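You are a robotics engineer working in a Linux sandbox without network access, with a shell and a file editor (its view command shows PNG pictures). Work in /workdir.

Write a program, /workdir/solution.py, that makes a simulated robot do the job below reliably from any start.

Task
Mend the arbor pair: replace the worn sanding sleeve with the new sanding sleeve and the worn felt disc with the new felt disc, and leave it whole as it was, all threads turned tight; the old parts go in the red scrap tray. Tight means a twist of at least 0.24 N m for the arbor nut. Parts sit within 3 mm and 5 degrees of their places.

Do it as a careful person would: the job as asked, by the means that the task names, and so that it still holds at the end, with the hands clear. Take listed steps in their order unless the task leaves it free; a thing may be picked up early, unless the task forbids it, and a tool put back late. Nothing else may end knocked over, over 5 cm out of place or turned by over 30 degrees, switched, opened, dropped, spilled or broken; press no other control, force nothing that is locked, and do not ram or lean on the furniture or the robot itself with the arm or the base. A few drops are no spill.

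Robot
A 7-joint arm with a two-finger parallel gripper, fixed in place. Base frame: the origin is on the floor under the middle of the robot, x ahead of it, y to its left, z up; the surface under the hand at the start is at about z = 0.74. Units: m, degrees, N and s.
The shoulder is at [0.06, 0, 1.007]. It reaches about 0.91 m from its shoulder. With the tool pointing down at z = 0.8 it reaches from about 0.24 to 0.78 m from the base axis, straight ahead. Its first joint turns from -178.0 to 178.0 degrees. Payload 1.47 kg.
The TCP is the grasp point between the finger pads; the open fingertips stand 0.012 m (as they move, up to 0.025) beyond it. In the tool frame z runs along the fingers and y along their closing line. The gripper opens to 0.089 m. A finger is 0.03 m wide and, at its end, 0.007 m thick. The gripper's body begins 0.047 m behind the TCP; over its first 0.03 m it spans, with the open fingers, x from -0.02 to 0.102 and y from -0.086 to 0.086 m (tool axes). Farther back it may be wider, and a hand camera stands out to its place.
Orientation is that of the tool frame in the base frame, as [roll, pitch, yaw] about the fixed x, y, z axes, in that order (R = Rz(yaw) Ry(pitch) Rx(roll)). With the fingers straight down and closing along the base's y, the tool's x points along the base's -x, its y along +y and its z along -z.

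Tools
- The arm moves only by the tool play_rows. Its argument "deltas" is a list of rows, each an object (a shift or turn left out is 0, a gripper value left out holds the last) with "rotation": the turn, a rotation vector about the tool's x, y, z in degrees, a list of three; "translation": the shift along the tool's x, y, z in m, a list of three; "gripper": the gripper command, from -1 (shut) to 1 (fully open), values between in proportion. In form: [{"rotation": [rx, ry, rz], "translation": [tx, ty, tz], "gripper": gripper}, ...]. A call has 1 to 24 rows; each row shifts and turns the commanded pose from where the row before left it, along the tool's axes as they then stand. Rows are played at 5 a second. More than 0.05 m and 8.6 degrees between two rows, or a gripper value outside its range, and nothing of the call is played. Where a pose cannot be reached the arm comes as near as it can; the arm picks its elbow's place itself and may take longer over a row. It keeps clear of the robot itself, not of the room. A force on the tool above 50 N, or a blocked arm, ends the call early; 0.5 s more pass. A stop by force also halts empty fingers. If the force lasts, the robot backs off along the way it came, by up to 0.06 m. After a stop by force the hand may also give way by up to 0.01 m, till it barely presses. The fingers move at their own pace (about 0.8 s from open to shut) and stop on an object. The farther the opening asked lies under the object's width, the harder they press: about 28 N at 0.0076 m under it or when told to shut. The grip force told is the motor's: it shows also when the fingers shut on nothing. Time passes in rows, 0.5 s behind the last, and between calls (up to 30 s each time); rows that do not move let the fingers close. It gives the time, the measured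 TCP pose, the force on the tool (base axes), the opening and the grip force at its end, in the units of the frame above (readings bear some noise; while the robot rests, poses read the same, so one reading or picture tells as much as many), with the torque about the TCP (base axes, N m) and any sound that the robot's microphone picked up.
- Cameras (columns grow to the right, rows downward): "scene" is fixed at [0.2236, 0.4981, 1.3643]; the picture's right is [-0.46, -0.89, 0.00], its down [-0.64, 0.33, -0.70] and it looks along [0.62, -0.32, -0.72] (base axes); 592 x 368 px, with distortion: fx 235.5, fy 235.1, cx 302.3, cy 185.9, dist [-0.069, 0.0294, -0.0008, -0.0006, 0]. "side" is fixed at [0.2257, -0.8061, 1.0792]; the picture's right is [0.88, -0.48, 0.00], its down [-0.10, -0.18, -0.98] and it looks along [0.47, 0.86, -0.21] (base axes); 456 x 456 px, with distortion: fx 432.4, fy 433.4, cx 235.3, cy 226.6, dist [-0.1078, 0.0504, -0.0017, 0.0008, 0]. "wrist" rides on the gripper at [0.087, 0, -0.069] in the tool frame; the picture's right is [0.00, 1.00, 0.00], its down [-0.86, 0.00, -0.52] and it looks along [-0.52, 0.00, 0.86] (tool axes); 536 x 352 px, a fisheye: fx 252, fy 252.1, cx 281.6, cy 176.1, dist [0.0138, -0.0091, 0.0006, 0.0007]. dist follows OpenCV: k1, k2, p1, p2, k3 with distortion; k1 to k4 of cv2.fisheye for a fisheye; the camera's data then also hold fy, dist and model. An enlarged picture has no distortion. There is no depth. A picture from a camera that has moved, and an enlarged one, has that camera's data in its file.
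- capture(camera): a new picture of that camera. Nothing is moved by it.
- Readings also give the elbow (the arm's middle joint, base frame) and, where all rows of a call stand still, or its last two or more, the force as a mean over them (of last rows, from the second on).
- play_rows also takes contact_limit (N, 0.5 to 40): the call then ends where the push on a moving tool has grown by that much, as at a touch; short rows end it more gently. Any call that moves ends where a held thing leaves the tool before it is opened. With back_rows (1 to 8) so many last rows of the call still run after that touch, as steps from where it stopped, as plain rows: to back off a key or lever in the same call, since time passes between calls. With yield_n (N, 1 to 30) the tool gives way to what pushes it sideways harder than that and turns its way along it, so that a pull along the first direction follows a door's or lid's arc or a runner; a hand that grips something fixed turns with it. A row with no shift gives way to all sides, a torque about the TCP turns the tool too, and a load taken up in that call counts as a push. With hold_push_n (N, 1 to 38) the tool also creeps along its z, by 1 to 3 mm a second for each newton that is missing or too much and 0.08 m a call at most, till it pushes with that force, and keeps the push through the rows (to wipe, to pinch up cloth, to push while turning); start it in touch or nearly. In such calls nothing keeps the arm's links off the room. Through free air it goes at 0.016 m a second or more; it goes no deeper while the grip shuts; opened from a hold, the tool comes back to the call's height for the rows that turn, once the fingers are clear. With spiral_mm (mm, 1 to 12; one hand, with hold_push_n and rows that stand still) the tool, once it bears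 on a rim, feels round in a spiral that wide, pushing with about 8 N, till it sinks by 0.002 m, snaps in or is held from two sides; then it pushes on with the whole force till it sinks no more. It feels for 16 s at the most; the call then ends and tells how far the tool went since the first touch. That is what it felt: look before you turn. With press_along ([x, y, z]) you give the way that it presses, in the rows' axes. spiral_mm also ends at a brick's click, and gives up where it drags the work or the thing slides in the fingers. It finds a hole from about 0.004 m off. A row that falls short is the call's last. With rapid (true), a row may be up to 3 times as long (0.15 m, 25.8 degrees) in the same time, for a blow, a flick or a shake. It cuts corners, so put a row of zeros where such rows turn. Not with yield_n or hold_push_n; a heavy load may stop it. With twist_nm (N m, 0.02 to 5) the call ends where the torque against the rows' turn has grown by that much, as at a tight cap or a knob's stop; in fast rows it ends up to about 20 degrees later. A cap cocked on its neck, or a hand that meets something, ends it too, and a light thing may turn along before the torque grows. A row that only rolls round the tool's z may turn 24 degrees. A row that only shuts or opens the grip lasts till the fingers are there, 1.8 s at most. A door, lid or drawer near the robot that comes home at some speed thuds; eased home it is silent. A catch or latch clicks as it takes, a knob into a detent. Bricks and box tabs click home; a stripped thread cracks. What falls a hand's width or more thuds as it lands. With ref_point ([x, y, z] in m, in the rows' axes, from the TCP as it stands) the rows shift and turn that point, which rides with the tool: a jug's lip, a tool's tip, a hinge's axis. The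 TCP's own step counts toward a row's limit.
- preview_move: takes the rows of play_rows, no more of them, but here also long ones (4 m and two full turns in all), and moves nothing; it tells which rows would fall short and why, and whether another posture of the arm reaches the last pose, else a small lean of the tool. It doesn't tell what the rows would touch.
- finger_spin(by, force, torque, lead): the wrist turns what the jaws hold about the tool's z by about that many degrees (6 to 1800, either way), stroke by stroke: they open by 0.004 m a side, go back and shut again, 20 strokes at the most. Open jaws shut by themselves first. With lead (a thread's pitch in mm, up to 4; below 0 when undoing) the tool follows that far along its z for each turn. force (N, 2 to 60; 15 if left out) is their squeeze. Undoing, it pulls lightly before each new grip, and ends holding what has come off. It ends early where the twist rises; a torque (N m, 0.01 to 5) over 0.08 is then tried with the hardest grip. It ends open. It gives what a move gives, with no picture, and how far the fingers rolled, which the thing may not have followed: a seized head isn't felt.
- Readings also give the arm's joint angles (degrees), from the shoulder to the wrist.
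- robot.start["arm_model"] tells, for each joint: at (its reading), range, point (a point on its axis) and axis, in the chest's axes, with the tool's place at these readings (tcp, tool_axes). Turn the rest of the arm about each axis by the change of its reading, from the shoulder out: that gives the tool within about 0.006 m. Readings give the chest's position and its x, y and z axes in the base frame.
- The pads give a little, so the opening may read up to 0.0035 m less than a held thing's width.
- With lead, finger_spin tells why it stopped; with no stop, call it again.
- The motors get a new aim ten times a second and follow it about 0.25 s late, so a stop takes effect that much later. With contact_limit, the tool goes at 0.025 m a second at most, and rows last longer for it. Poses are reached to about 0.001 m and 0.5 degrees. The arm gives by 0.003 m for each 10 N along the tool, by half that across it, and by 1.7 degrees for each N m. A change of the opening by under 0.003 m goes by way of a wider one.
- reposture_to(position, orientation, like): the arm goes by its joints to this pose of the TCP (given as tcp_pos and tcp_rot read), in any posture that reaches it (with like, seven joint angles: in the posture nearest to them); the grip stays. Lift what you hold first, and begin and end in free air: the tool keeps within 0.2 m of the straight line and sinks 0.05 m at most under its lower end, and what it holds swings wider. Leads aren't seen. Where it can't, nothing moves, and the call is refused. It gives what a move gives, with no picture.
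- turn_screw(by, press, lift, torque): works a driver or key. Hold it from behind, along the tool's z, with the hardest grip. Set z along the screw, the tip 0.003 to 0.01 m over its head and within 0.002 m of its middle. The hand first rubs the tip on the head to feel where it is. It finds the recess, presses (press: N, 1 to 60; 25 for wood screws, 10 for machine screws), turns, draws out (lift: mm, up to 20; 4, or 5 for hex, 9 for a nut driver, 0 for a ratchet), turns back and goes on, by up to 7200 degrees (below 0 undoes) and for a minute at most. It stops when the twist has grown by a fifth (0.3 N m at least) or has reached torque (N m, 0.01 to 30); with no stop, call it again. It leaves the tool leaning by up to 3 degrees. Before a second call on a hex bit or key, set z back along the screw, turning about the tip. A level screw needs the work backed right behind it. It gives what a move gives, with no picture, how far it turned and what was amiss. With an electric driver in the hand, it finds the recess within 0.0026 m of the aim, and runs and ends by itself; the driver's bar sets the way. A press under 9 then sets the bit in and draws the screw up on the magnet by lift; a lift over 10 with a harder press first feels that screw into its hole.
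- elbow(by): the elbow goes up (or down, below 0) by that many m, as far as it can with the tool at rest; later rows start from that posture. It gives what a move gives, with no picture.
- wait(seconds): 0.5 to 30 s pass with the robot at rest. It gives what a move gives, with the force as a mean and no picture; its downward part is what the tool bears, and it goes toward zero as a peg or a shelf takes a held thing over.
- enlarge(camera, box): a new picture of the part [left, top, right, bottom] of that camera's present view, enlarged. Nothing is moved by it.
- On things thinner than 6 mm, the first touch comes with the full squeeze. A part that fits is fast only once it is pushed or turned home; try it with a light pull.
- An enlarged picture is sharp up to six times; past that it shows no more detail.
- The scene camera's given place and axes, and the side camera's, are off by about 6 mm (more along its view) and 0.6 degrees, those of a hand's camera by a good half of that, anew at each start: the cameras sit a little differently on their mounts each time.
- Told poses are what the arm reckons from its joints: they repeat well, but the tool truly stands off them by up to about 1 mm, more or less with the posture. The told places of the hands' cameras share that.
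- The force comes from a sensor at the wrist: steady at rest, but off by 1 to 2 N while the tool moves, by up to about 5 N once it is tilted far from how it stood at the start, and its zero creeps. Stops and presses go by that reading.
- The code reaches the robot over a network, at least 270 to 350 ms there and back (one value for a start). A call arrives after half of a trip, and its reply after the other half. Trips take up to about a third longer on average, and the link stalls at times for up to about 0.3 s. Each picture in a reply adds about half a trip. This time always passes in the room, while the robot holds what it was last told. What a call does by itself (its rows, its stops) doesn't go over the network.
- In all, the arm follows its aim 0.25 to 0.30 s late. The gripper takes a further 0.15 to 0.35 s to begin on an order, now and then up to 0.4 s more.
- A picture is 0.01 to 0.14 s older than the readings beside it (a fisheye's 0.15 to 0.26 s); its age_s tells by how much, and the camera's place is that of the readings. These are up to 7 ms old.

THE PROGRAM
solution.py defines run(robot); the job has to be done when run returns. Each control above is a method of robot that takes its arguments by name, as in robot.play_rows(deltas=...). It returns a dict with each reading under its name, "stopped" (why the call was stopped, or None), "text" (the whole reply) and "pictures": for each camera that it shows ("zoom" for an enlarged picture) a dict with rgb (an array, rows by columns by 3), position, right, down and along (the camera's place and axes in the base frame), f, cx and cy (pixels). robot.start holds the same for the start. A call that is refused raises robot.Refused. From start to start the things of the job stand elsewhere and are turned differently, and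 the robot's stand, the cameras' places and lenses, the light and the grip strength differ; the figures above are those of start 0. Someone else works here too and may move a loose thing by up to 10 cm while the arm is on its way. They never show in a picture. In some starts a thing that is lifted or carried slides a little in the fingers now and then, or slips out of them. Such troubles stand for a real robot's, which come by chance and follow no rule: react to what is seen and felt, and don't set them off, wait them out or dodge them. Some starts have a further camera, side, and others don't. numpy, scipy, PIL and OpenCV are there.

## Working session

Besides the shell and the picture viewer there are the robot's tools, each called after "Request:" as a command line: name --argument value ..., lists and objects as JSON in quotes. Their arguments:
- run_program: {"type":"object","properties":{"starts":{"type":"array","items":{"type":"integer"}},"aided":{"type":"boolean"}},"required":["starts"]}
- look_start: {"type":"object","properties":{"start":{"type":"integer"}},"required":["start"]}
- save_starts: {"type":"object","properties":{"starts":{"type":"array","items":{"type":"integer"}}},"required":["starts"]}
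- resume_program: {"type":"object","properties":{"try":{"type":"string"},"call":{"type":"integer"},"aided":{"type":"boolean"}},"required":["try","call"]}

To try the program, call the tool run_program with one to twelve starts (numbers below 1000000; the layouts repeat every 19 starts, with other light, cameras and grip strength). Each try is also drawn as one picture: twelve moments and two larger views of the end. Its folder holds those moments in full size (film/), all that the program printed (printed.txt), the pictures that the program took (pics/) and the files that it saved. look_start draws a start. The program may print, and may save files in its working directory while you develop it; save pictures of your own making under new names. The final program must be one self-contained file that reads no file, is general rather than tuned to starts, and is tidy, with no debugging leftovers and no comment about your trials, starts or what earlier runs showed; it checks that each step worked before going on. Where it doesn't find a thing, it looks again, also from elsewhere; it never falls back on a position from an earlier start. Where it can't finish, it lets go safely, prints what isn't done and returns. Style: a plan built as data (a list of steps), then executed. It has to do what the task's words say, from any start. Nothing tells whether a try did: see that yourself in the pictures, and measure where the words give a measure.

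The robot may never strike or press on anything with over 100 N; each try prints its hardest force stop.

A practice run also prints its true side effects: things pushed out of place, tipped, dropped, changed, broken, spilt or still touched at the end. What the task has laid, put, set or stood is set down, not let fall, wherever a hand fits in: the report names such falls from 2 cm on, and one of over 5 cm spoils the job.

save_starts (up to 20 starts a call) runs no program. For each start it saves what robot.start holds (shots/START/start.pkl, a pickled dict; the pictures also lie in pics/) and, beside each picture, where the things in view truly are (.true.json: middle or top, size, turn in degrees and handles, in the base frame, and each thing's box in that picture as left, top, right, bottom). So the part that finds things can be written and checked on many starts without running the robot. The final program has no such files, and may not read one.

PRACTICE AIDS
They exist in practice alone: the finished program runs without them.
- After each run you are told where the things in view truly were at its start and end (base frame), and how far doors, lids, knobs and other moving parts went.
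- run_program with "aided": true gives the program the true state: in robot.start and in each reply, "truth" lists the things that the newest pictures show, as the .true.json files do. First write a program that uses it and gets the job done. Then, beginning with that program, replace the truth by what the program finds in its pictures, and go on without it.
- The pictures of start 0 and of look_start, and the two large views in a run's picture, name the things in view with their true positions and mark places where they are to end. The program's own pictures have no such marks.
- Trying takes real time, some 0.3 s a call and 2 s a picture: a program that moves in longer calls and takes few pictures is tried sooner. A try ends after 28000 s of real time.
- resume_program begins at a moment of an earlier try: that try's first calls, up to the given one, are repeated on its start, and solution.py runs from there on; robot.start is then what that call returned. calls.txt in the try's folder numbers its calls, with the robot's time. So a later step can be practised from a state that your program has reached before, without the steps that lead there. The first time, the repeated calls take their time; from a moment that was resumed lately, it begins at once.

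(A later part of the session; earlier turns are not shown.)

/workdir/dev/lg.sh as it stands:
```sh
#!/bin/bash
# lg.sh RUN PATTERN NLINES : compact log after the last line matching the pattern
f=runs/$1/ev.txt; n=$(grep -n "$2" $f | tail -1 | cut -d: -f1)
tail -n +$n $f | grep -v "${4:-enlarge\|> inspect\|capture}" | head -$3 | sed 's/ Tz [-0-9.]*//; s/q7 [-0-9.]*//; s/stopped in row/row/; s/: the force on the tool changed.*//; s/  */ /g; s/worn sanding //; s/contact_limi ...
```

Request:
run_program --starts '[1,25,37,0,2,3,12,15,17]' --aided true

```text
start 1: the program ran to its end; ended at 1689 s after 805 calls; force stops 0; side effects: none; picture: runs/019_start1/film.png
truly, at the start (base frame, m): new sanding sleeve middle [0.408, 0.263, 0.759], turned -8.0 degrees; new felt disc middle [0.63, 0.085, 0.748], turned 84.0 degrees; waxed felt disc middle [0.56, -0.16, 0.804], turned -90.0 degrees; flange middle [0.56, -0.02, 0.81], turned -90.0 degrees; brass spacer middle [0.56, -0.02, 0.82], turned -90.0 degrees; flange middle [0.56, -0.16, 0.816], turned -90.0 degrees; brass spacer middle [0.56, -0.16, 0.79], turned -90.0 degrees; arbor nut middle [0.56, -0.02, 0.833], turned -90.0 degrees; arbor nut middle [0.56, -0.16, 0.827], turned -90.0 degrees; worn sanding sleeve middle [0.56, -0.02, 0.787], turned -90.0 degrees; worn felt disc middle [0.56, -0.16, 0.776], turned -90.0 degrees; arbor scrap top [0.468, -0.33, 0.744], turned -67.0 degrees
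truly, at the end (base frame, m): new sanding sleeve middle [0.561, -0.02, 0.787], turned -45.0 degrees; new felt disc middle [0.56, -0.16, 0.776], turned -34.0 degrees; waxed felt disc middle [0.56, -0.159, 0.804], turned -90.0 degrees; flange middle [0.561, -0.02, 0.81], turned -91.0 degrees; brass spacer middle [0.56, -0.019, 0.82], turned -13.0 degrees; flange middle [0.561, -0.16, 0.816], turned -90.0 degrees; brass spacer middle [0.561, -0.16, 0.79], turned -90.0 degrees; arbor nut middle [0.56, -0.02, 0.833], turned -121.0 degrees; arbor nut middle [0.56, -0.16, 0.827], turned -29.0 degrees; worn sanding sleeve middle [0.489, -0.374, 0.763], turned 104.0 degrees; worn felt disc middle [0.463, -0.317, 0.752], turned -111.0 degrees; arbor scrap top [0.468, -0.331, 0.744], turned -67.0 degrees; red scrap tray middle [0.468, -0.331, 0.76], turned -67.0 degrees
Looking for it: the arbor nut was dropped.
Taking it anew: the hand met something on its way down to the arbor nut.
Taking it anew: the hand met something on its way down to the arbor nut.
Looking for it: the brass spacer was dropped.
Looking for it: the brass spacer slipped out of the fingers.
Looking for it: the worn sanding sleeve was dropped.
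Looking for it: the new sanding sleeve was dropped.
Taking it anew: the arbor nut does not sit straight in the fingers.
Taking it anew: the arbor nut does not sit straight in the fingers.
Looking for it: the arbor nut slipped out of the fingers.
The nut is tight, at 0.42 N m.
Looking for it: the worn felt disc was dropped.
Looking for it: the new felt disc was dropped.
Looking for it: the waxed felt disc was dropped.
Taking it anew: the waxed felt disc does not sit straight in the fingers.
Looking for it: the arbor nut was dropped.
The nut is tight, at 0.44 N m.
Both arbors are mended and tight, and the old parts are in the scrap tray.

start 25: the program ran to its end; ended at 1738 s after 814 calls; force stops 0; side effects: none; picture: runs/019_start25/film.png
truly, at the start (base frame, m): new sanding sleeve middle [0.602, 0.21, 0.759], turned 13.0 degrees; new felt disc middle [0.743, 0.37, 0.748], turned -65.0 degrees; waxed felt disc middle [0.56, -0.06, 0.804], turned -90.0 degrees; flange middle [0.56, 0.08, 0.81], turned -90.0 degrees; brass spacer middle [0.56, 0.08, 0.82], turned -90.0 degrees; flange middle [0.56, -0.06, 0.816], turned -90.0 degrees; arbor nut middle [0.56, 0.08, 0.833], turned -90.0 degrees; arbor nut middle [0.56, -0.06, 0.827], turned -90.0 degrees; worn sanding sleeve middle [0.56, 0.08, 0.787], turned -90.0 degrees; worn felt disc middle [0.56, -0.06, 0.776], turned -90.0 degrees; arbor scrap top [0.516, -0.251, 0.744], turned -89.0 degrees
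truly, at the end (base frame, m): new sanding sleeve middle [0.56, 0.081, 0.787], turned 12.0 degrees; new felt disc middle [0.743, 0.37, 0.748], turned -65.0 degrees; waxed felt disc middle [0.56, -0.06, 0.804], turned -98.0 degrees; flange middle [0.56, 0.08, 0.81], turned 56.0 degrees; brass spacer middle [0.56, 0.08, 0.82], turned -90.0 degrees; flange middle [0.56, -0.06, 0.816], turned -98.0 degrees; arbor nut middle [0.56, 0.08, 0.833], turned -48.0 degrees; arbor nut middle [0.51, 0.004, 0.755], turned 45.0 degrees; worn sanding sleeve middle [0.511, -0.206, 0.763], turned 58.0 degrees; worn felt disc middle [0.56, -0.06, 0.776], turned -89.0 degrees; arbor scrap top [0.516, -0.252, 0.744], turned -89.0 degrees
Looking for it: the arbor nut was dropped.
Looking for it: the worn sanding sleeve was dropped.
Looking for it: the flange was dropped.
The nut is tight, at 0.39 N m.
Looking for it: the arbor nut was dropped.
Stopping: the arbor nut is not to be found within reach. Not done: lay aside the arbor nut (buff arbor); lay aside the flange (buff arbor); lay aside the waxed felt disc (buff arbor); lay aside the brass spacer (buff arbor); scrap the worn felt disc (buff arbor); fit the new felt disc (buff arbor); fit the brass spacer (buff arbor); fit the waxed felt disc (buff arbor); fit the flange (buff arbor); screw on the arbor nut (buff arbor); tighten the arbor nut (buff arbor).

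start 37: the program ran to its end; ended at 1453 s after 688 calls; force stops 0; side effects: none; picture: runs/019_start37/film.png
truly, at the start (base frame, m): new sanding sleeve middle [0.324, -0.409, 0.759], turned -89.0 degrees; new felt disc middle [0.525, -0.535, 0.748], turned -63.0 degrees; waxed felt disc middle [0.424, -0.509, 0.804], turned -135.0 degrees; flange middle [0.523, -0.41, 0.81], turned -135.0 degrees; brass spacer middle [0.523, -0.41, 0.82], turned -135.0 degrees; flange middle [0.424, -0.509, 0.816], turned -135.0 degrees; brass spacer middle [0.424, -0.509, 0.79], turned -135.0 degrees; arbor nut middle [0.523, -0.41, 0.833], turned -135.0 degrees; arbor nut middle [0.424, -0.509, 0.827], turned -135.0 degrees; worn sanding sleeve middle [0.523, -0.41, 0.787], turned -135.0 degrees; worn felt disc middle [0.424, -0.509, 0.776], turned -135.0 degrees; arbor scrap top [0.312, -0.626, 0.744], turned -139.0 degrees
truly, at the end (base frame, m): new sanding sleeve middle [0.524, -0.411, 0.787], turned -20.0 degrees; new felt disc middle [0.425, -0.509, 0.776], turned -148.0 degrees; waxed felt disc middle [0.425, -0.509, 0.804], turned -127.0 degrees; flange middle [0.524, -0.411, 0.81], turned -149.0 degrees; brass spacer middle [0.523, -0.411, 0.82], turned -55.0 degrees; flange middle [0.424, -0.51, 0.816], turned -135.0 degrees; brass spacer middle [0.424, -0.51, 0.79], turned -146.0 degrees; arbor nut middle [0.523, -0.41, 0.833], turned -150.0 degrees; arbor nut middle [0.424, -0.509, 0.827], turned 166.0 degrees; worn sanding sleeve middle [0.33, -0.603, 0.763], turned 178.0 degrees; worn felt disc middle [0.281, -0.654, 0.752], turned -91.0 degrees; arbor scrap top [0.312, -0.627, 0.744], turned -139.0 degrees
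Looking for it: the worn sanding sleeve was dropped.
Looking for it: the new sanding sleeve was dropped.
Looking for it: the brass spacer was dropped.
The nut is tight, at 0.39 N m.
Looking for it: the arbor nut was dropped.
Looking for it: the worn felt disc was dropped.
Taking it anew: the fingers did not close round the waxed felt disc.
The nut is tight, at 0.40 N m.
Both arbors are mended and tight, and the old parts are in the scrap tray.

start 0: the program ran to its end; ended at 1541 s after 702 calls; force stops 0; side effects: none; picture: runs/019_start0/film.png
truly, at the start (base frame, m): new sanding sleeve middle [0.598, 0.095, 0.759], turned -89.0 degrees; new felt disc middle [0.779, 0.243, 0.748], turned 67.0 degrees; waxed felt disc middle [0.71, -0.06, 0.804], turned -90.0 degrees; flange middle [0.71, 0.08, 0.81], turned -90.0 degrees; brass spacer middle [0.71, 0.08, 0.82], turned -90.0 degrees; flange middle [0.71, -0.06, 0.816], turned -90.0 degrees; brass spacer middle [0.71, -0.06, 0.79], turned -90.0 degrees; arbor nut middle [0.71, 0.08, 0.833], turned -90.0 degrees; arbor nut middle [0.71, -0.06, 0.827], turned -90.0 degrees; worn sanding sleeve middle [0.71, 0.08, 0.787], turned -90.0 degrees; worn felt disc middle [0.71, -0.06, 0.776], turned -90.0 degrees; arbor scrap top [0.693, -0.288, 0.744], turned -98.0 degrees
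truly, at the end (base frame, m): new sanding sleeve middle [0.71, 0.08, 0.787], turned -31.0 degrees; new felt disc middle [0.711, -0.06, 0.776], turned 102.0 degrees; waxed felt disc middle [0.71, -0.059, 0.804], turned -90.0 degrees; flange middle [0.71, 0.08, 0.81], turned -65.0 degrees; brass spacer middle [0.71, 0.081, 0.82], turned -93.0 degrees; flange middle [0.71, -0.059, 0.816], turned -39.0 degrees; brass spacer middle [0.71, -0.06, 0.79], turned -95.0 degrees; arbor nut middle [0.71, 0.08, 0.833], turned -32.0 degrees; arbor nut middle [0.71, -0.06, 0.827], turned -55.0 degrees; worn sanding sleeve middle [0.7, -0.242, 0.763], turned -114.0 degrees; worn felt disc middle [0.689, -0.314, 0.752], turned -137.0 degrees; arbor scrap top [0.693, -0.288, 0.744], turned -98.0 degrees
Looking for it: the flange was dropped.
Looking for it: the worn sanding sleeve was dropped.
Looking for it: the new sanding sleeve was dropped.
Looking for it: the arbor nut slipped out of the fingers.
Looking for it: the arbor nut was dropped.
Looking for it: the arbor nut slipped out of the fingers.
The nut is tight, at 0.44 N m.
Taking it anew: the new felt disc does not sit straight in the fingers.
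Looking for it: the brass spacer was dropped.
Looking for it: the flange was dropped.
The nut is tight, at 0.39 N m.
Both arbors are mended and tight, and the old parts are in the scrap tray.

start 2: the program ran to its end; ended at 284 s after 121 calls; force stops 1, the hardest at 58 N; side effects: none; picture: runs/019_start2/film.png
truly, at the start (base frame, m): new sanding sleeve middle [0.759, 0.349, 0.759], turned 169.0 degrees; new felt disc middle [0.519, 0.036, 0.748], turned -5.0 degrees; waxed felt disc middle [0.71, -0.11, 0.804], turned -90.0 degrees; flange middle [0.71, 0.03, 0.81], turned -90.0 degrees; brass spacer middle [0.71, 0.03, 0.82], turned -90.0 degrees; flange middle [0.71, -0.11, 0.816], turned -90.0 degrees; brass spacer middle [0.71, -0.11, 0.79], turned -90.0 degrees; arbor nut middle [0.71, 0.03, 0.833], turned -90.0 degrees; arbor nut middle [0.71, -0.11, 0.827], turned -90.0 degrees; worn sanding sleeve middle [0.71, 0.03, 0.787], turned -90.0 degrees; worn felt disc middle [0.71, -0.11, 0.776], turned -90.0 degrees; arbor scrap top [0.638, -0.267, 0.744], turned -115.0 degrees
truly, at the end (base frame, m): new sanding sleeve middle [0.759, 0.349, 0.759], turned 169.0 degrees; new felt disc middle [0.519, 0.036, 0.748], turned -5.0 degrees; waxed felt disc middle [0.71, -0.11, 0.804], turned -90.0 degrees; flange middle [0.71, 0.03, 0.81], turned -90.0 degrees; brass spacer middle [0.71, 0.03, 0.82], turned -91.0 degrees; flange middle [0.71, -0.11, 0.816], turned -90.0 degrees; brass spacer middle [0.71, -0.11, 0.79], turned -90.0 degrees; arbor nut middle [0.68, 0.158, 0.757], turned 14.0 degrees; arbor nut middle [0.71, -0.11, 0.827], turned -90.0 degrees; worn sanding sleeve middle [0.71, 0.03, 0.787], turned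 -90.0 degrees; worn felt disc middle [0.71, -0.11, 0.776], turned -90.0 degrees; arbor scrap top [0.638, -0.267, 0.744], turned -115.0 degrees
Looking for it: the arbor nut was dropped.
Stopping: the arm was stopped on its way. Not done: lay aside the arbor nut (sand arbor); lay aside the brass spacer (sand arbor); lay aside the flange (sand arbor); scrap the worn sanding sleeve (sand arbor); fit the new sanding sleeve (sand arbor); fit the flange (sand arbor); fit the brass spacer (sand arbor); screw on the arbor nut (sand arbor); tighten the arbor nut (sand arbor); lay aside the arbor nut (buff arbor); lay aside the flange (buff arbor); lay aside the waxed felt disc (buff arbor); lay aside the brass spacer (buff arbor); scrap the worn felt disc (buff arbor); fit the new felt disc (buff arbor); fit the brass spacer (buff arbor); fit the waxed felt disc (buff arbor); fit the flange (buff arbor); screw on the arbor nut (buff arbor); tighten the arbor nut (buff arbor).

start 3: the program ran to its end; ended at 461 s after 232 calls; force stops 0; side effects: arbor worn sleeve was dropped, not set down; picture: runs/019_start3/film.png
truly, at the start (base frame, m): new sanding sleeve middle [0.474, -0.252, 0.759], turned 148.0 degrees; new felt disc middle [0.649, -0.44, 0.748], turned -102.0 degrees; waxed felt disc middle [0.424, -0.509, 0.804], turned -135.0 degrees; flange middle [0.523, -0.41, 0.81], turned -135.0 degrees; brass spacer middle [0.523, -0.41, 0.82], turned -135.0 degrees; flange middle [0.424, -0.509, 0.816], turned -135.0 degrees; arbor nut middle [0.523, -0.41, 0.833], turned -135.0 degrees; arbor nut middle [0.424, -0.509, 0.827], turned -135.0 degrees; worn sanding sleeve middle [0.523, -0.41, 0.787], turned -135.0 degrees; worn felt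 disc middle [0.424, -0.509, 0.776], turned -135.0 degrees; arbor scrap top [0.339, -0.669, 0.744], turned -118.0 degrees
truly, at the end (base frame, m): new sanding sleeve middle [0.474, -0.252, 0.759], turned 148.0 degrees; new felt disc middle [0.649, -0.44, 0.748], turned -102.0 degrees; waxed felt disc middle [0.424, -0.509, 0.804], turned -135.0 degrees; flange middle [0.336, -0.414, 0.744], turned -140.0 degrees; brass spacer middle [0.585, -0.282, 0.746], turned -118.0 degrees; flange middle [0.424, -0.509, 0.816], turned -135.0 degrees; arbor nut middle [0.412, -0.346, 0.747], turned 108.0 degrees; arbor nut middle [0.424, -0.509, 0.827], turned -135.0 degrees; worn sanding sleeve middle [0.477, -0.488, 0.773], turned -143.0 degrees; worn felt disc middle [0.424, -0.509, 0.776], turned -135.0 degrees; arbor scrap top [0.339, -0.669, 0.744], turned -118.0 degrees
Looking for it: the arbor nut was dropped.
Looking for it: the worn sanding sleeve was dropped.
Stopping: the worn sanding sleeve is not to be found within reach. Not done: scrap the worn sanding sleeve (sand arbor); fit the new sanding sleeve (sand arbor); fit the flange (sand arbor); fit the brass spacer (sand arbor); screw on the arbor nut (sand arbor); tighten the arbor nut (sand arbor); lay aside the arbor nut (buff arbor); lay aside the flange (buff arbor); lay aside the waxed felt disc (buff arbor); lay aside the brass spacer (buff arbor); scrap the worn felt disc (buff arbor); fit the new felt disc (buff arbor); fit the brass spacer (buff arbor); fit the waxed felt disc (buff arbor); fit the flange (buff arbor); screw on the arbor nut (buff arbor); tighten the arbor nut (buff arbor).

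start 12: the program ran to its end; ended at 1425 s after 651 calls; force stops 0; side effects: none; picture: runs/019_start12/film.png
truly, at the start (base frame, m): new sanding sleeve middle [0.747, 0.009, 0.759], turned -153.0 degrees; new felt disc middle [0.566, -0.018, 0.748], turned -109.0 degrees; waxed felt disc middle [0.56, -0.31, 0.804], turned -90.0 degrees; flange middle [0.56, -0.17, 0.81], turned -90.0 degrees; brass spacer middle [0.56, -0.17, 0.82], turned -90.0 degrees; flange middle [0.56, -0.31, 0.816], turned -90.0 degrees; arbor nut middle [0.56, -0.17, 0.833], turned -90.0 degrees; arbor nut middle [0.56, -0.31, 0.827], turned -90.0 degrees; worn sanding sleeve middle [0.56, -0.17, 0.787], turned -90.0 degrees; worn felt disc middle [0.56, -0.31, 0.776], turned -90.0 degrees; arbor scrap top [0.456, -0.483, 0.744], turned -68.0 degrees
truly, at the end (base frame, m): new sanding sleeve middle [0.56, -0.17, 0.787], turned 114.0 degrees; new felt disc middle [0.561, -0.31, 0.776], turned 93.0 degrees; waxed felt disc middle [0.56, -0.309, 0.804], turned -89.0 degrees; flange middle [0.56, -0.17, 0.81], turned -103.0 degrees; brass spacer middle [0.56, -0.17, 0.82], turned -105.0 degrees; flange middle [0.561, -0.31, 0.816], turned -90.0 degrees; arbor nut middle [0.56, -0.17, 0.833], turned -82.0 degrees; arbor nut middle [0.51, -0.306, 0.752], turned -23.0 degrees; worn sanding sleeve middle [0.474, -0.528, 0.763], turned -53.0 degrees; worn felt disc middle [0.444, -0.461, 0.752], turned 160.0 degrees; arbor scrap top [0.457, -0.484, 0.744], turned -68.0 degrees
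Looking for it: the flange slipped out of the fingers.
Looking for it: the worn sanding sleeve was dropped.
The nut is tight, at 0.44 N m.
Looking for it: the new felt disc was dropped.
Looking for it: the arbor nut was dropped.
Stopping: the arbor nut is not to be found within reach. Not done: screw on the arbor nut (buff arbor); tighten the arbor nut (buff arbor).

start 15: the program ran to its end; ended at 1506 s after 706 calls; force stops 0; side effects: arbor worn sleeve was dropped, not set down; picture: runs/019_start15/film.png
truly, at the start (base frame, m): new sanding sleeve middle [0.728, -0.388, 0.759], turned -171.0 degrees; new felt disc middle [0.528, -0.31, 0.748], turned -40.0 degrees; waxed felt disc middle [0.424, -0.58, 0.804], turned -135.0 degrees; flange middle [0.523, -0.481, 0.81], turned -135.0 degrees; brass spacer middle [0.523, -0.481, 0.82], turned -135.0 degrees; flange middle [0.424, -0.58, 0.816], turned -135.0 degrees; arbor nut middle [0.523, -0.481, 0.833], turned -135.0 degrees; arbor nut middle [0.424, -0.58, 0.827], turned -135.0 degrees; worn sanding sleeve middle [0.523, -0.481, 0.787], turned -135.0 degrees; worn felt disc middle [0.424, -0.58, 0.776], turned -135.0 degrees; arbor scrap top [0.224, -0.709, 0.744], turned -104.0 degrees
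truly, at the end (base frame, m): new sanding sleeve middle [0.523, -0.481, 0.787], turned -149.0 degrees; new felt disc middle [0.425, -0.58, 0.776], turned -52.0 degrees; waxed felt disc middle [0.425, -0.58, 0.804], turned -59.0 degrees; flange middle [0.523, -0.481, 0.81], turned -68.0 degrees; brass spacer middle [0.523, -0.482, 0.82], turned 121.0 degrees; flange middle [0.425, -0.58, 0.816], turned -122.0 degrees; arbor nut middle [0.523, -0.481, 0.833], turned -139.0 degrees; arbor nut middle [0.424, -0.58, 0.827], turned -106.0 degrees; worn sanding sleeve middle [0.252, -0.674, 0.763], turned -130.0 degrees; worn felt disc middle [0.22, -0.737, 0.752], turned -87.0 degrees; arbor scrap top [0.224, -0.709, 0.744], turned -104.0 degrees
Looking for it: the flange was dropped.
Looking for it: the worn sanding sleeve was dropped.
Taking it anew: the hand met something on its way down to the worn sanding sleeve.
Looking for it: the new sanding sleeve was dropped.
Looking for it: the brass spacer was dropped.
Taking it anew: the brass spacer does not sit straight in the fingers.
The nut is tight, at 0.41 N m.
Looking for it: the flange was dropped.
Looking for it: the brass spacer slipped out of the fingers.
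Looking for it: the brass spacer was dropped.
Looking for it: the waxed felt disc was dropped.
Taking it anew: the waxed felt disc does not sit straight in the fingers.
The nut is tight, at 0.50 N m.
Both arbors are mended and tight, and the old parts are in the scrap tray.

start 17: the program ran to its end; ended at 1647 s after 776 calls; force stops 0; side effects: none; picture: runs/019_start17/film.png
truly, at the start (base frame, m): new sanding sleeve middle [0.564, -0.543, 0.759], turned 110.0 degrees; new felt disc middle [0.686, -0.294, 0.748], turned -77.0 degrees; waxed felt disc middle [0.389, -0.545, 0.804], turned -135.0 degrees; flange middle [0.488, -0.446, 0.81], turned -135.0 degrees; brass spacer middle [0.488, -0.446, 0.82], turned -135.0 degrees; flange middle [0.389, -0.545, 0.816], turned -135.0 degrees; brass spacer middle [0.389, -0.545, 0.79], turned -135.0 degrees; arbor nut middle [0.488, -0.446, 0.833], turned -135.0 degrees; arbor nut middle [0.389, -0.545, 0.827], turned -135.0 degrees; worn sanding sleeve middle [0.488, -0.446, 0.787], turned -135.0 degrees; worn felt disc middle [0.389, -0.545, 0.776], turned -135.0 degrees; arbor scrap top [0.24, -0.729, 0.744], turned -134.0 degrees
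truly, at the end (base frame, m): new sanding sleeve middle [0.488, -0.446, 0.787], turned 74.0 degrees; new felt disc middle [0.686, -0.294, 0.748], turned -77.0 degrees; waxed felt disc middle [0.389, -0.545, 0.804], turned -135.0 degrees; flange middle [0.488, -0.446, 0.81], turned 120.0 degrees; brass spacer middle [0.487, -0.446, 0.82], turned -139.0 degrees; flange middle [0.389, -0.545, 0.816], turned -135.0 degrees; brass spacer middle [0.389, -0.545, 0.79], turned -135.0 degrees; arbor nut middle [0.488, -0.446, 0.833], turned -143.0 degrees; arbor nut middle [0.33, -0.53, 0.747], turned -93.0 degrees; worn sanding sleeve middle [0.27, -0.692, 0.763], turned -162.0 degrees; worn felt disc middle [0.389, -0.545, 0.776], turned -135.0 degrees; arbor scrap top [0.24, -0.728, 0.744], turned -134.0 degrees
Looking for it: the worn sanding sleeve was dropped.
Taking it anew: the new sanding sleeve does not sit straight in the fingers.
Looking for it: the new sanding sleeve was dropped.
Looking for it: the flange was dropped.
The nut is tight, at 0.49 N m.
Looking for it: the arbor nut was dropped.
Stopping: the arbor nut does not lie still. Not done: lay aside the arbor nut (buff arbor); lay aside the flange (buff arbor); lay aside the waxed felt disc (buff arbor); lay aside the brass spacer (buff arbor); scrap the worn felt disc (buff arbor); fit the new felt disc (buff arbor); fit the brass spacer (buff arbor); fit the waxed felt disc (buff arbor); fit the flange (buff arbor); screw on the arbor nut (buff arbor); tighten the arbor nut (buff arbor).
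```

```bash
cd /workdir; dev/lg.sh 019_start2 DROP 70 "enlarge\|> inspect\|capture" | cut -c1-175
```

```text
77 DROP arbor nut 2
78 . play 8 g0.22 [700.4 68.6 892.1] [180.0, 0.2, 63.0] F [-0.7, 0.3, 0.0] w 0.0543 0.0 
79 . wait 0 [700.2 68.3 891.7] [180.0, 0.2, 63.1] F [-0.6, 0.2, 0.1] w 0.0543 0.0 
79 EXC set_down Slipped('the arbor nut was dropped')
80 . play 1 g0.13 [700.2 68.3 891.7] [180.0, 0.2, 63.1] F [-0.5, 0.1, 0.1] w 0.0504 0.0 
81 . play 7 [700.1 68.1 941.2] [180.0, 0.2, 63.1] F [-0.5, 0.3, -0.2] w 0.0504 0.1 
81 > search arbor nut 
82 . play 1 g1.00 [700.1 68.1 941. ] [180.0, 0.2, 63.1] F [-0.6, 0.2, 0.1] w 0.0889 0.0 
83 . play 23 [701.4 56.7 960.9] [-179.8, -0.1, -83.7] F [-0.3, 0.0, 0.2] w 0.0889 0.0 
85 LOOK arbor nut [709.3 30.5 818. ] [0.14, 0.39, 0.39, 0.09, 0.08, 0.09, 0.1] -> [717.7 18.5 856.7] 49 0.36 err [ 7.7 128.5 29.7] tilt 0
86 LOOK arbor nut [692. 138. 747.9] [0.78] -> [691.8 140.3 747.9] 0 0.78 err [-1.2 -0.7 0.9] tilt 180
86 > confirm arbor nut 
86 CHOOSE [688.6 154.7 768. ] turn 89 pitch -57.0 room 12.8
87 . play 1 g0.13 [701.3 56.8 960.9] [-179.8, -0.1, -83.6] F [-0.4, -0.1, 0.3] w 0.0499 0.2 
88 . play 8 [691. 140. 813.] [180.0, -0.1, -77.4] F [-0.6, 0.0, 0.3] w 0.0499 0.0 
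89 INSPECT arbor nut True [0.75] [691.9 141.5 747.9] slant 0.0 err [-1.1 0.5 0.9] tilt 180
89 > take arbor nut
89 CHOOSE [688.7 155.9 768. ] turn 89 pitch -57.0 room 12.6
90 . play 4 [691.7 141.6 813.4] [180.0, -0.1, -77.4] F [-0.5, 0.0, 0.2] w 0.0499 0.0 
91 INSPECT arbor nut True [0.77] [691.8 141.5 747.9] slant 0.0 err [-1.2 0.5 0.9] tilt 180
91 CHOOSE [688.6 155.9 768. ] turn 89 pitch -57.0 room 12.7
91 > reach_round arbor nut 
92 . play 11 [688.7 156.2 789.6] [-180.0, -57.2, -77.4] F [-0.1, 0.2, 0.1] w 0.0499 0.1 
93 . play 9 {'cl': 6} [688.6 155.8 768.5] [179.9, -57.2, -77.4] F [-0.1, -0.1, 0.2] w 0.0499 0.0 
94 . play 1 g-1.00 [688.6 155.9 768.6] [-180.0, -57.2, -77.4] F [-0.4, 0.0, 0.1] w 0.0341 27.5 
94 > lift
95 . play 10 {'cl': 10} [688.8 155.7 797.9] [-180.0, -57.1, -77.4] F [0.0, 0.2, -0.6] w 0.0341 28.0 
95 > set_down 
95 CHOOSE [670.7 178.8 771.4] turn 268 pitch 36.0 room 9.0
96 . play 17 [680.3 167.3 819.2] [179.9, -10.7, 13.0] F [-0.5, 0.0, -0.9] w 0.0341 27.1 
97 . play 17 [671.4 178.1 802.7] [180.0, 35.7, 104.3] F [-0.4, -0.2, -0.7] w 0.0341 27.4 
98 . play 9 {'cl': 3.5} [671. 178.9 778.6] [180.0, 35.7, 104.3] F [0.0, 0.3, -0.4] w 0.0341 28.0 
99 . play 17 {'cl': 3.5} [671.4 179. 771.4] [180.0, 35.7, 104.3] F [-0.3, 0.0, 0.6] w 0.0341 27.0 STOP row 10
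100 . play 16 {'cl': 2.5} [671.4 179. 771.3] [179.9, 35.8, 104.3] F [0.0, -0.2, 0.9] w 0.0341 27.2 STOP row 5
101 . play 1 g0.08 [671.3 179. 771.3] [180.0, 35.7, 104.3] F [-0.4, 0.0, 0.0] w 0.0481 0.1 
102 . play 6 [670.9 178.4 807.7] [179.9, 35.7, 104.3] F [-0.3, 0.0, 0.2] w 0.0481 0.1 
102 CHOOSE [680.4 143.9 773.3] turn 271 pitch -57.0 room 11.7
103 . play 9 [677.1 158.2 830.4] [180.0, -0.1, 104.5] F [-0.3, 0.2, 0.1] w 0.0481 0.1 
104 INSPECT arbor nut True [0.37, 0.79, 0.56, 0.56] [679. 157.9 757.4] slant 89.4 err [-1. -0.1 0.4] tilt 90
104 > take arbor nut
104 CHOOSE [682.7 143.6 773.1] turn 271 pitch -57.0 room 9.3
105 . play 4 [679. 157.4 829.3] [180.0, -0.1, 104.5] F [-0.5, 0.2, 0.5] w 0.0481 0.1 
106 INSPECT arbor nut True [0.38, 0.79, 0.53, 0.55] [678.6 157.6 757.3] slant 89.4 err [-1.4 -0.4 0.3] tilt 90
106 CHOOSE [682.3 143.4 773. ] turn 272 pitch -57.0 room 9.2
106 > reach_round arbor nut 
107 . play 11 [686. 146.5 824.4] [178.2, -52.5, 105.0] F [-8.2, 4.7, 24.9] w 0.0481 0.1 
107 SHORT
108 . play 4 [687.2 144.3 825.4] [179.0, -51.4, 104.0] F [-1.4, -1.0, -0.3] w 0.0481 0.1 STOP row 4: the force on the tool passed its limit at 58 N (t
109 . wait 0 [686.3 147.3 826.8] [178.2, -53.7, 105.5] F [-0.7, 1.0, 2.6] w 0.0481 0.0 
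110 . play 18 [ 592.5 122.9 1028.1] [-179.5, -30.5, 26.4] F [-0.5, 0.1, 0.3] w 0.0481 0.1 
111 . play 18 [ 468.9 95.3 1149.9] [180.0, 0.2, -76.7] F [-0.3, -0.4, 0.2] w 0.0481 0.1 
112 . repo 0 [ 468.6 95.8 1150.7] [180.0, 0.0, -76.8] F [-0.3, -0.1, -0.1] w 0.0481 0.0 
113 . wait 0 [ 468.7 95.9 1150.6] [180.0, -0.1, -76.8] F [-0.2, 0.0, 0.1] w 0.0481 0.1 
114 . play 18 [ 588.1 121.9 1032.9] [-179.9, -31.5, 23.6] F [-0.5, 0.4, -0.1] w 0.0481 0.1 
115 . play 18 [687.1 146.4 824.5] [178.0, -52.4, 105.3] F [-7.2, 5.1, 23.7] w 0.0481 0.1 
115 SHORT
116 . play 18 [ 596.6 105.3 1012.8] [-174.9, -29.7, 25.4] F [-0.7, -0.1, -0.3] w 0.0481 0.1 
116 SHORT
117 . repo 0 [ 472.2 80.7 1149.8] [179.9, -0.1, -78.9] F [-0.5, 0.1, 0.1] w 0.0481 0.0 
118 . wait 0 [ 472.3 80.7 1150.1] [179.9, -0.1, -78.8] F [-0.1, 0.1, 0.1] w 0.0481 0.0 
118 EXC reach_round GiveUp('the arm was stopped on its way')
118 EXC take GiveUp('the arm was stopped on its way')
118 EXC lay_aside GiveUp('the arm was stopped on its way')
118 > stand_clear
119 . play 1 g0.40 [ 472.3 80.7 1150.1] [179.9, -0.1, -78.8] F [-0.3, -0.1, 0.1] w 0.0619 0.1 
120 . play 10 {'cl': 10} [ 471.8 80.6 1210.6] [179.9, -0.1, -78.8] F [-0.6, -0.2, 0.1] w 0.0619 0.0 
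121 . play 5 [ 472.2 81. 1150.1] [179.9, -0.1, -78.8] F [-0.8, 0.1, -0.2] w 0.0619 0.0 
121 END cpu 11
```

```bash
cd /workdir && X="enlarge\|> inspect\|capture\|\. play\|> reach_round\|> lift\|> take\|> set_down"; dev/lg.sh 019_start3 DROP 22 "$X"; echo -----; dev/lg.sh 019_start12 DROP 26 "$X"; echo -----;  dev/lg.sh 019_start17 DROP 26 "$X"
```

```text
142 DROP sleeve 3
144 . wait 0 [ 394.3 -585.7 900.4] [179.8, 0.1, -153.0] F [-0.1, 0.2, 0.2] w 0.0699 0.1 
144 EXC locate_tray Slipped('the sleeve was dropped')
146 > search sleeve 
150 LOOK sleeve [ 332. -446. 767.1] [0.3, 0.31, 0.31, 0.34] -> [ 330.4 -448.1 767.1] 0 0.3 err [-146.6 39.9 -5.9] tilt 0
151 LOOK sleeve [ 456. -478. 785.1] [0.32, 0.32, 0.44, 0.28] -> [ 453.6 -479.3 784.5] 88 0.41 err [-23.4 8.7 11.5] tilt 0
152 LOOK sleeve [ 504. -474. 785.1] [0.15, 0.33, 0.32, 0.17] -> [ 506. -476.8 784.8] 81 0.3 err [29. 11.2 11.8] tilt 0
153 LOOK sleeve [ 364. -558. 765.1] [0.22, 0.33, 0.34, 0.32] -> [ 366.1 -555.7 764.1] 88 0.31 err [-110.9 -67.7 -8.9] tilt 0
157 LOOK sleeve [ 352. -430. 767.1] [0.35, 0.38, 0.37, 0.35] -> [ 351.1 -433.5 767.1] 0 0.35 err [-125.9 54.5 -5.9] tilt 0
158 LOOK sleeve [ 476. -494. 779.1] [0.74] -> [ 476.7 -490.1 779.1] 0 0.74 err [-0.3 -2.1 6.1] tilt 0
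158 > confirm sleeve 
158 CHOOSE [ 476.7 -490.1 803.2] turn 80 pitch 0.0 room 13.5
161 LOOK sleeve [ 476.7 -490.1 779.1] [0.32, 0.38, 0.39, 0.36] -> [ 482.4 -480.1 788.9] 67 0.36 err [ 5.4 7.9 15.9] tilt 0
161 INSPECT sleeve False [0.32, 0.38, 0.39, 0.36] [ 476.7 -490.1 779.1] slant 0.0 err [-0.3 -2.1 6.1] tilt 0
165 LOOK sleeve [ 332. -430. 767.1] [0.42, 0.41, 0.43, 0.42] -> [ 330. -431.1 767.1] 0 0.42 err [-147. 56.9 -5.9] tilt 0
166 LOOK sleeve [ 612. -454. 775.1] [0.24, 0.3, 0.32, 0.34] -> [ 623.8 -445.5 771.3] 46 0.31 err [146.8 42.5 -1.7] tilt 0
167 LOOK sleeve [ 640. -446. 781.1] [0.1, 0.32, 0.4, 0.34] -> [ 624.1 -449.6 771.7] 46 0.37 err [147.1 38.4 -1.3] tilt 0
168 LOOK sleeve [ 472. -490. 779.1] [0.54, 0.41, 0.56, 0.48] -> [ 472.4 -490.3 779.1] 0 0.54 err [-4.6 -2.3 6.1] tilt 0
168 > confirm sleeve 
168 CHOOSE [ 472.4 -490.3 803.2] turn 80 pitch 0.0 room 13.5
171 LOOK sleeve [ 472.4 -490.3 779.1] [0.24, 0.33, 0.27, 0.31] -> [ 490.6 -485.5 785.5] 73 0.3 err [13.6 2.5 12.5] tilt 0
171 INSPECT sleeve False [0.24, 0.33, 0.27, 0.31] [ 472.4 -490.3 779.1] slant 0.0 err [-4.6 -2.3 6.1] tilt 0
-----
530 DROP arbor nut 4
532 . wait 0 [ 560.5 -310.6 883. ] [179.7, 0.0, -90.0] F [-0.9, 0.3, -0.1] w 0.0543 0.1 
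532 EXC slide_on Slipped('the arbor nut was dropped')
534 > search arbor nut 
538 LOOK arbor nut [ 559.8 -310.4 811.8] [0.06, 0.26, 0.2, 0.11, 0.07, 0.12, 0.1] -> [ 556.3 -319.1 845.6] 87 0.23 err [ 46.3 -13.1 93.6] tilt 26
539 LOOK arbor nut [ 508. -306. 747.7] [0.42, 0.73, 0.73, 0.33] -> [ 509.4 -307.1 754.6] 26 0.7 err [-0.6 -1.1 2.6] tilt 26
539 > confirm arbor nut 
539 CHOOSE [ 509.5 -307.1 772.4] turn 34 pitch -3.0 room 2.3
542 LOOK arbor nut [ 509.4 -307.1 754.6] [0.36, 0.48, 0.5, 0.48] -> [ 508.2 -306.3 753.6] 25 0.47 err [-1.8 -0.3 1.6] tilt 26
542 INSPECT arbor nut False [0.36, 0.48, 0.5, 0.48] [ 509.4 -307.1 754.6] slant 25.8 err [-0.6 -1.1 2.6] tilt 26
547 LOOK arbor nut [ 559.8 -310.4 811.8] [0.07, 0.34, 0.31, 0.29, 0.18, 0.25, 0.24] -> [ 562.4 -313.6 855.5] 71 0.31 err [ 52.4 -7.6 103.5] tilt 26
548 LOOK arbor nut [ 528. -134. 767.7] [0.27, 0.4, 0.48, 0.46] -> [ 529.5 -135.5 777.4] 36 0.45 err [-30.5 34.5 -55.6] tilt 0
549 LOOK arbor nut [ 516. -122. 747.7] [0.27, 0.42, 0.36, 0.39] -> [ 520.7 -133.6 767.3] 38 0.39 err [-39.3 36.4 -65.7] tilt 0
550 LOOK arbor nut [ 568. -358. 767.7] [0.29, 0.28, 0.19, 0.21] -> [ 569.6 -358.9 767.7] 0 0.29 err [ 59.6 -52.9 15.7] tilt 26
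551 LOOK arbor nut [ 600. -330. 774.9] [0.27, 0.48, 0.4, 0.43] -> [ 595. -331.2 777. ] 79 0.45 err [ 85. -25.2 25. ] tilt 26
555 LOOK arbor nut [ 559.8 -310.4 811.8] [0.06, 0.21, 0.21, 0.29, 0.2, 0.07, 0.08] -> [ 556.2 -319.3 851.7] 88 0.26 err [ 46.2 -13.3 99.7] tilt 26
556 LOOK arbor nut [ 576. -110. 757.7] [0.25, 0.36, 0.41, 0.4] -> [ 581.5 -101.7 756.9] 41 0.38 err [ 21.5 68.3 -76.1] tilt 0
557 LOOK arbor nut [ 508. -306. 747.7] [0.43, 0.72, 0.54, 0.51] -> [ 509.2 -307. 754.6] 26 0.69 err [-0.8 -1. 2.6] tilt 26
557 > confirm arbor nut 
557 CHOOSE [ 509.3 -307. 772.4] turn 36 pitch -3.0 room 1.9
560 LOOK arbor nut [ 509.2 -307. 754.6] [0.35, 0.52, 0.55, 0.52] -> [ 508.5 -306.1 753.4] 26 0.52 err [-1.5 -0.1 1.4] tilt 26
560 INSPECT arbor nut False [0.35, 0.52, 0.55, 0.52] [ 509.2 -307. 754.6] slant 26.3 err [-0.8 -1. 2.6] tilt 26
564 LOOK arbor nut [ 508. -306. 747.7] [0.42, 0.67, 0.45, 0.38] -> [ 507.9 -306.9 753.1] 25 0.64 err [-2.1 -0.9 1.1] tilt 26
565 LOOK arbor nut [ 176. -358. 757.2] [0.18, 0.48, 0.49, 0.15] -> [ 178. -357.2 757.2] 83 0.46 err [-332. -51.2 5.2] tilt 26
566 LOOK arbor nut [ 176. -398. 757.2] [0.25, 0.62, 0.62, 0.63] -> [ 166.9 -406.7 757.8] 66 0.6 err [-343.1 -100.7 5.8] tilt 26
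567 LOOK arbor nut [ 168. -438. 757.2] [0.24, 0.55, 0.44, 0.48] -> [ 167.2 -439.2 757.5] 80 0.52 err [-342.8 -133.2 5.5] tilt 26
-----
418 DROP arbor nut 10
420 . wait 0 [ 345.8 -493.2 854.4] [179.9, -0.3, -48.8] F [0.0, 0.7, -0.4] w 0.0544 0.1 
420 EXC set_down Slipped('the arbor nut was dropped')
422 > search arbor nut 
426 LOOK arbor nut [ 387.9 -544.3 811.6] [0.05, 0.2, 0.17, 0.19, 0.08, 0.14, 0.08] -> [ 368. -545.3 850.8] 84 0.17 err [ 38. -15.3 103.8] tilt 180
427 LOOK arbor nut [ 328. -530. 747.5] [0.67, 0.66, 0.51, 0.54] -> [ 328.1 -529.3 747.5] 0 0.67 err [-1.9 0.7 0.5] tilt 180
428 LOOK arbor nut [ 524. -430. 767.5] [0.28, 0.37, 0.37, 0.34] -> [ 514.9 -431.5 807.6] 47 0.34 err [ 26.9 14.5 -25.4] tilt 0
429 LOOK arbor nut [ 344. -578. 757.5] [0.14, 0.21, 0.31, 0.15] -> [ 342. -576. 759.4] 28 0.28 err [ 12. -46. 12.4] tilt 180
430 LOOK arbor nut [ 364. -574. 777.] [0.17, 0.33, 0.3, 0.15] -> [ 351.8 -558.4 824. ] 73 0.3 err [ 21.8 -28.4 77. ] tilt 180
430 > confirm arbor nut 
430 CHOOSE [ 313.4 -531. 767.6] turn 251 pitch -57.0 room 5.8
434 LOOK arbor nut [ 328.1 -529.3 747.5] [0.36, 0.39, 0.32, 0.45] -> [ 334.4 -523.6 757.8] 84 0.42 err [ 4.4 6.4 10.8] tilt 180
434 INSPECT arbor nut False [0.36, 0.39, 0.32, 0.45] [ 328.1 -529.3 747.5] slant 0.0 err [-1.9 0.7 0.5] tilt 180
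438 LOOK arbor nut [ 387.9 -544.3 811.6] [0.06, 0.24, 0.19, 0.26, 0.07, 0.21, 0.19] -> [ 372.7 -536.2 853.4] 86 0.23 err [ 42.7 -6.2 106.4] tilt 180
439 LOOK arbor nut [ 336. -534. 757.] [0.54, 0.43, 0.45, 0.57] -> [ 329.3 -530.6 747.5] 0 0.54 err [-0.7 -0.6 0.5] tilt 180
440 LOOK arbor nut [ 372. -582. 777.] [0.24, 0.26, 0.23, 0.38] -> [ 381.3 -582.1 776.9] 87 0.35 err [ 51.3 -52.1 29.9] tilt 180
441 LOOK arbor nut [ 520. -462. 777.] [0.1, 0.31, 0.36, 0.25] -> [ 518.6 -458.6 771.4] 83 0.33 err [ 30.6 -12.6 -61.6] tilt 0
442 LOOK arbor nut [ 496. -414. 777.] [0.08, 0.18, 0.25, 0.19] -> [ 487.7 -408.7 778. ] 61 0.22 err [ -0.3 37.3 -55. ] tilt 0
442 > confirm arbor nut 
442 CHOOSE [ 314.6 -532.4 767.6] turn 251 pitch -57.0 room 5.9
445 LOOK arbor nut [ 329.3 -530.6 747.5] [0.18, 0.43, 0.45, 0.33] -> [ 332.3 -522.6 756. ] 81 0.42 err [2.3 7.4 9. ] tilt 180
445 INSPECT arbor nut False [0.18, 0.43, 0.45, 0.33] [ 329.3 -530.6 747.5] slant 0.0 err [-0.7 -0.6 0.5] tilt 180
450 LOOK arbor nut [ 387.9 -544.3 811.6] [0.06, 0.12, 0.2, 0.23, 0.16, 0.09, 0.24] -> [ 390.5 -544.6 827.5] 34 0.21 err [ 60.5 -14.6 80.5] tilt 180
451 LOOK arbor nut [ 532. -422. 767.5] [0.26, 0.43, 0.42, 0.43] -> [ 540. -420.4 764. ] 38 0.4 err [ 52. 25.6 -69. ] tilt 0
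452 LOOK arbor nut [ 548. -418. 747.5] [0.28, 0.41, 0.43, 0.34] -> [ 540.1 -420.2 763.7] 37 0.4 err [ 52.1 25.8 -69.3] tilt 0
453 LOOK arbor nut [ 328. -530. 747.5] [0.64, 0.62, 0.63, 0.6] -> [ 327. -529.4 747.5] 0 0.64 err [-3. 0.6 0.5] tilt 180
```

```bash
cd /workdir && X="enlarge\|> inspect\|capture\|\. play\|> reach_round\|> lift\|> take\|> set_down"; dev/lg.sh 019_start25 DROP 400 "$X" | grep -v "^[0-9]* LOOK.*-> .* 0\.[0-4][0-9]* err" | head -40; ls runs/019_start2/film runs/019_start3/pics | head -30; ls runs/019_start3/pics | wc -l
```

```text
413 DROP arbor nut 1
415 . wait 0 [533.5 -50.4 884. ] [179.9, -0.2, 61.8] F [0.2, 0.1, -0.9] w 0.0545 0.1 
415 EXC set_down Slipped('the arbor nut was dropped')
417 > search arbor nut 
423 LOOK arbor nut [512. 2. 747.7] [0.46, 0.53, 0.55, 0.55] -> [512.3 -1.4 763.4] 34 0.52 err [ 2.3 -5.4 8.4] tilt 151
425 LOOK arbor nut [524. -18. 777.2] [0.48, 0.54, 0.49, 0.5] -> [512.5 -2.1 764.2] 34 0.51 err [ 2.5 -6.1 9.2] tilt 151
426 > confirm arbor nut 
426 CHOOSE [512.3 -1.4 781.1] turn 94 pitch 0.0 room -2.2
429 LOOK arbor nut [512.3 -1.4 763.4] [0.39, 0.48, 0.55, 0.47] -> [511.5 1.3 754.7] 26 0.52 err [ 1.5 -2.7 -0.3] tilt 151
429 INSPECT arbor nut False [0.39, 0.48, 0.55, 0.47] [512.3 -1.4 763.4] slant 33.6 err [ 2.3 -5.4 8.4] tilt 151
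429 > confirm arbor nut 
429 CHOOSE [512.5 -2.1 782. ] turn 93 pitch 0.0 room -1.3
431 LOOK arbor nut [512.5 -2.1 764.2] [0.36, 0.56, 0.53, 0.46] -> [511.3 1.1 755.8] 33 0.53 err [ 1.3 -2.9 0.8] tilt 151
431 INSPECT arbor nut False [0.36, 0.56, 0.53, 0.46] [512.5 -2.1 764.2] slant 33.6 err [ 2.5 -6.1 9.2] tilt 151
436 LOOK arbor nut [512. 6. 747.7] [0.5, 0.5, 0.52, 0.46] -> [512.7 4.2 747.7] 0 0.5 err [ 2.7 0.2 -7.3] tilt 151
437 LOOK arbor nut [524. 6. 777.2] [0.52, 0.52, 0.53, 0.5] -> [512.6 4.2 747.7] 0 0.52 err [ 2.6 0.2 -7.3] tilt 151
439 > confirm arbor nut 
439 CHOOSE [512.2 4.2 768.5] turn 180 pitch -9.0 room -6.8
442 LOOK arbor nut [512.6 4.2 747.7] [0.5, 0.49, 0.38, 0.45] -> [512.5 3.9 747.7] 0 0.5 err [ 2.5 -0.1 -7.3] tilt 151
442 INSPECT arbor nut False [0.5, 0.49, 0.38, 0.45] [512.6 4.2 747.7] slant 0.0 err [ 2.6 0.2 -7.3] tilt 151
442 > confirm arbor nut 
442 CHOOSE [512.4 4.2 768.5] turn 180 pitch -9.0 room -7.0
444 INSPECT arbor nut False [0.49, 0.42, 0.37, 0.45] [512.7 4.2 747.7] slant 0.0 err [ 2.7 0.2 -7.3] tilt 151
449 LOOK arbor nut [512. 2. 747.7] [0.45, 0.54, 0.58, 0.45] -> [515. -1.5 760.6] 29 0.55 err [ 5. -5.5 5.6] tilt 151
451 LOOK arbor nut [520. -10. 774.9] [0.44, 0.55, 0.6, 0.46] -> [515.1 -1.7 760.9] 28 0.57 err [ 5.1 -5.7 5.9] tilt 151
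452 > confirm arbor nut 
452 CHOOSE [515.1 -1.7 778.6] turn 128 pitch 0.0 room -4.7
455 INSPECT arbor nut False [0.43, 0.45, 0.43, 0.4] [515.1 -1.7 760.9] slant 27.7 err [ 5.1 -5.7 5.9] tilt 151
455 > confirm arbor nut 
455 CHOOSE [515. -1.5 778.4] turn 127 pitch 0.0 room -4.9
457 INSPECT arbor nut False [0.41, 0.42, 0.41, 0.36] [515. -1.5 760.6] slant 29.2 err [ 5. -5.5 5.6] tilt 151
464 > confirm arbor nut 
464 CHOOSE [511.6 -11.3 782.4] turn 81 pitch 0.0 room -1.8
467 LOOK arbor nut [511.6 -11.3 764.6] [0.4, 0.47, 0.54, 0.54] -> [510.9 2. 754.4] 30 0.51 err [ 0.9 -2. -0.6] tilt 151
467 INSPECT arbor nut False [0.4, 0.47, 0.54, 0.54] [511.6 -11.3 764.6] slant 39.7 err [ 1.6 -15.3 9.6] tilt 151
467 > confirm arbor nut 
467 CHOOSE [509.9 -8. 775.2] turn 77 pitch -45.0 room -12.0
469 INSPECT arbor nut False [0.4, 0.47, 0.39, 0.34] [507.3 -18.6 758.1] slant 47.7 err [ -2.7 -22.6 3.1] tilt 151
473 LOOK arbor nut [516. 6. 767.7] [0.53, 0.51, 0.45, 0.55] -> [512.8 3.9 747.7] 0 0.53 err [ 2.8 -0.1 -7.3] tilt 151
476 > confirm arbor nut 
runs/019_start2/film:
00_0s.png
01_20s.png
02_45s.png
03_65s.png
04_82s.png
05_102s.png
06_122s.png
07_145s.png
08_173s.png
09_206s.png
10_248s.png
11_284s.png

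runs/019_start3/pics:
000_scene.json
000_scene.png
000_side.json
000_side.png
000_wrist.json
000_wrist.png
006_wrist.json
006_wrist.png
008_wrist.json
008_wrist.png
011_wrist.json
011_wrist.png
013_wrist.json
013_wrist.png
016_wrist.json
148
```

View /workdir/runs/019_start2/film.png

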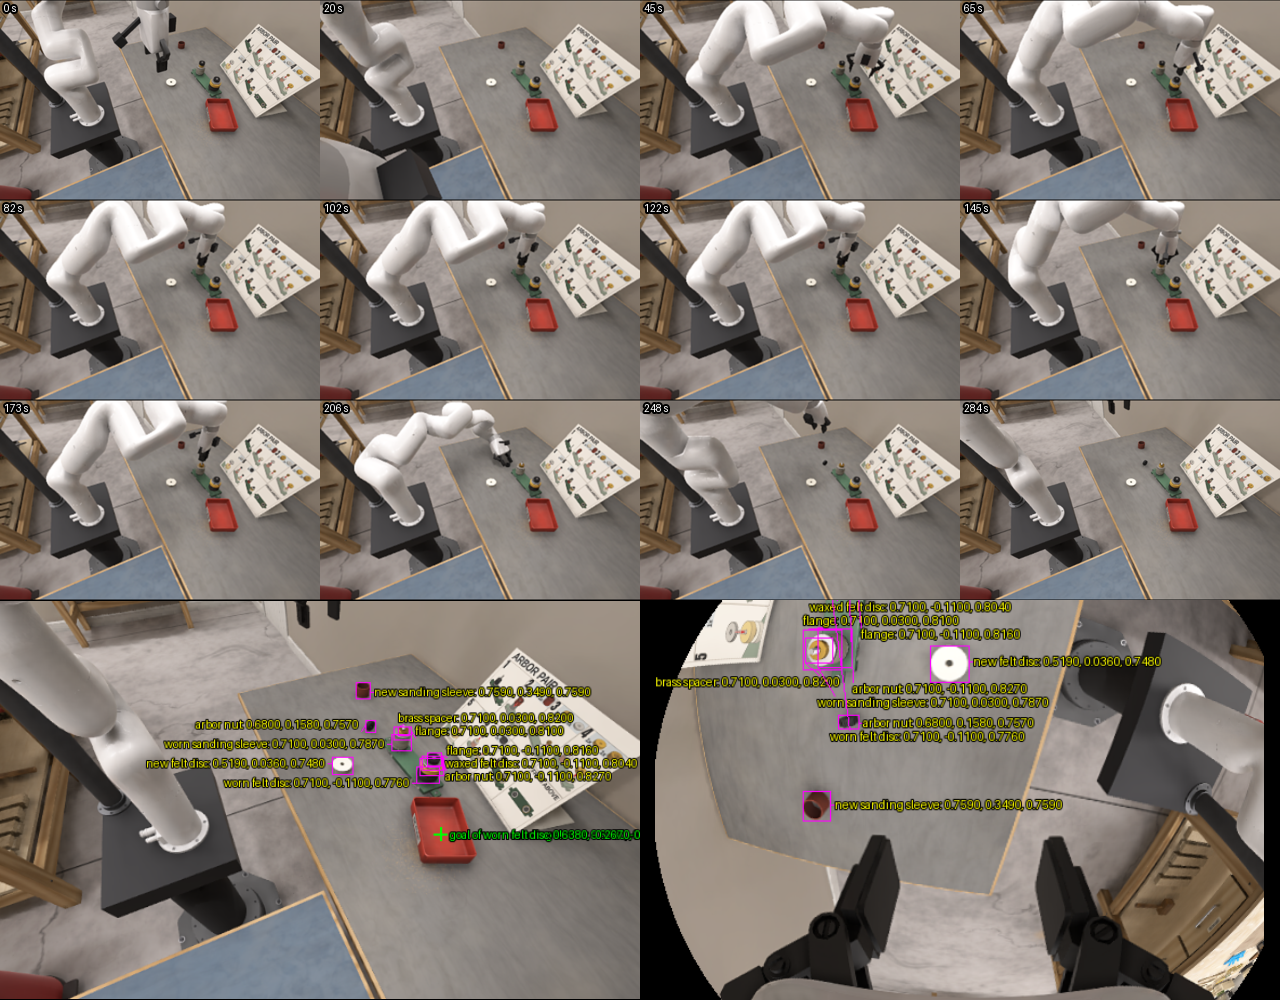

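```bash
cd /workdir && python3 - <<'E'
from PIL import Image
import glob,os
def near(run,n):
    fs=sorted(glob.glob(f'runs/{run}/pics/*.png'))
    c=[f for f in fs if int(os.path.basename(f)[:3])==n]
    return c[0] if c else None
ims=[]
for run,ns in (('019_start3',(158,161)),('019_start12',(539,542)),('019_start17',(427,434)),('019_start25',(423,429))):
    for n in ns:
        f=near(run,n); print(f); ims.append(Image.open(f).convert('RGB').resize((320,320)))
W=Image.new('RGB',(1280,640))
for i,im in enumerate(ims): W.paste(im,(i%4*320,i//4*320))
W.save('dev/m1.png')
E
```

```text
NoneTraceback (most recent call last):
    fp.seek(0)
    ^^^^^^^
AttributeError: 'NoneType' object has no attribute 'seek'

During handling of the above exception, another exception occurred:

Traceback (most recent call last):
  File "<stdin>", line 10, in <module>
AttributeError: 'NoneType' object has no attribute 'read'
```

View /workdir/dev/m1.png

```text
The path /workdir/dev/m1.png does not exist. Please provide a valid path.
```

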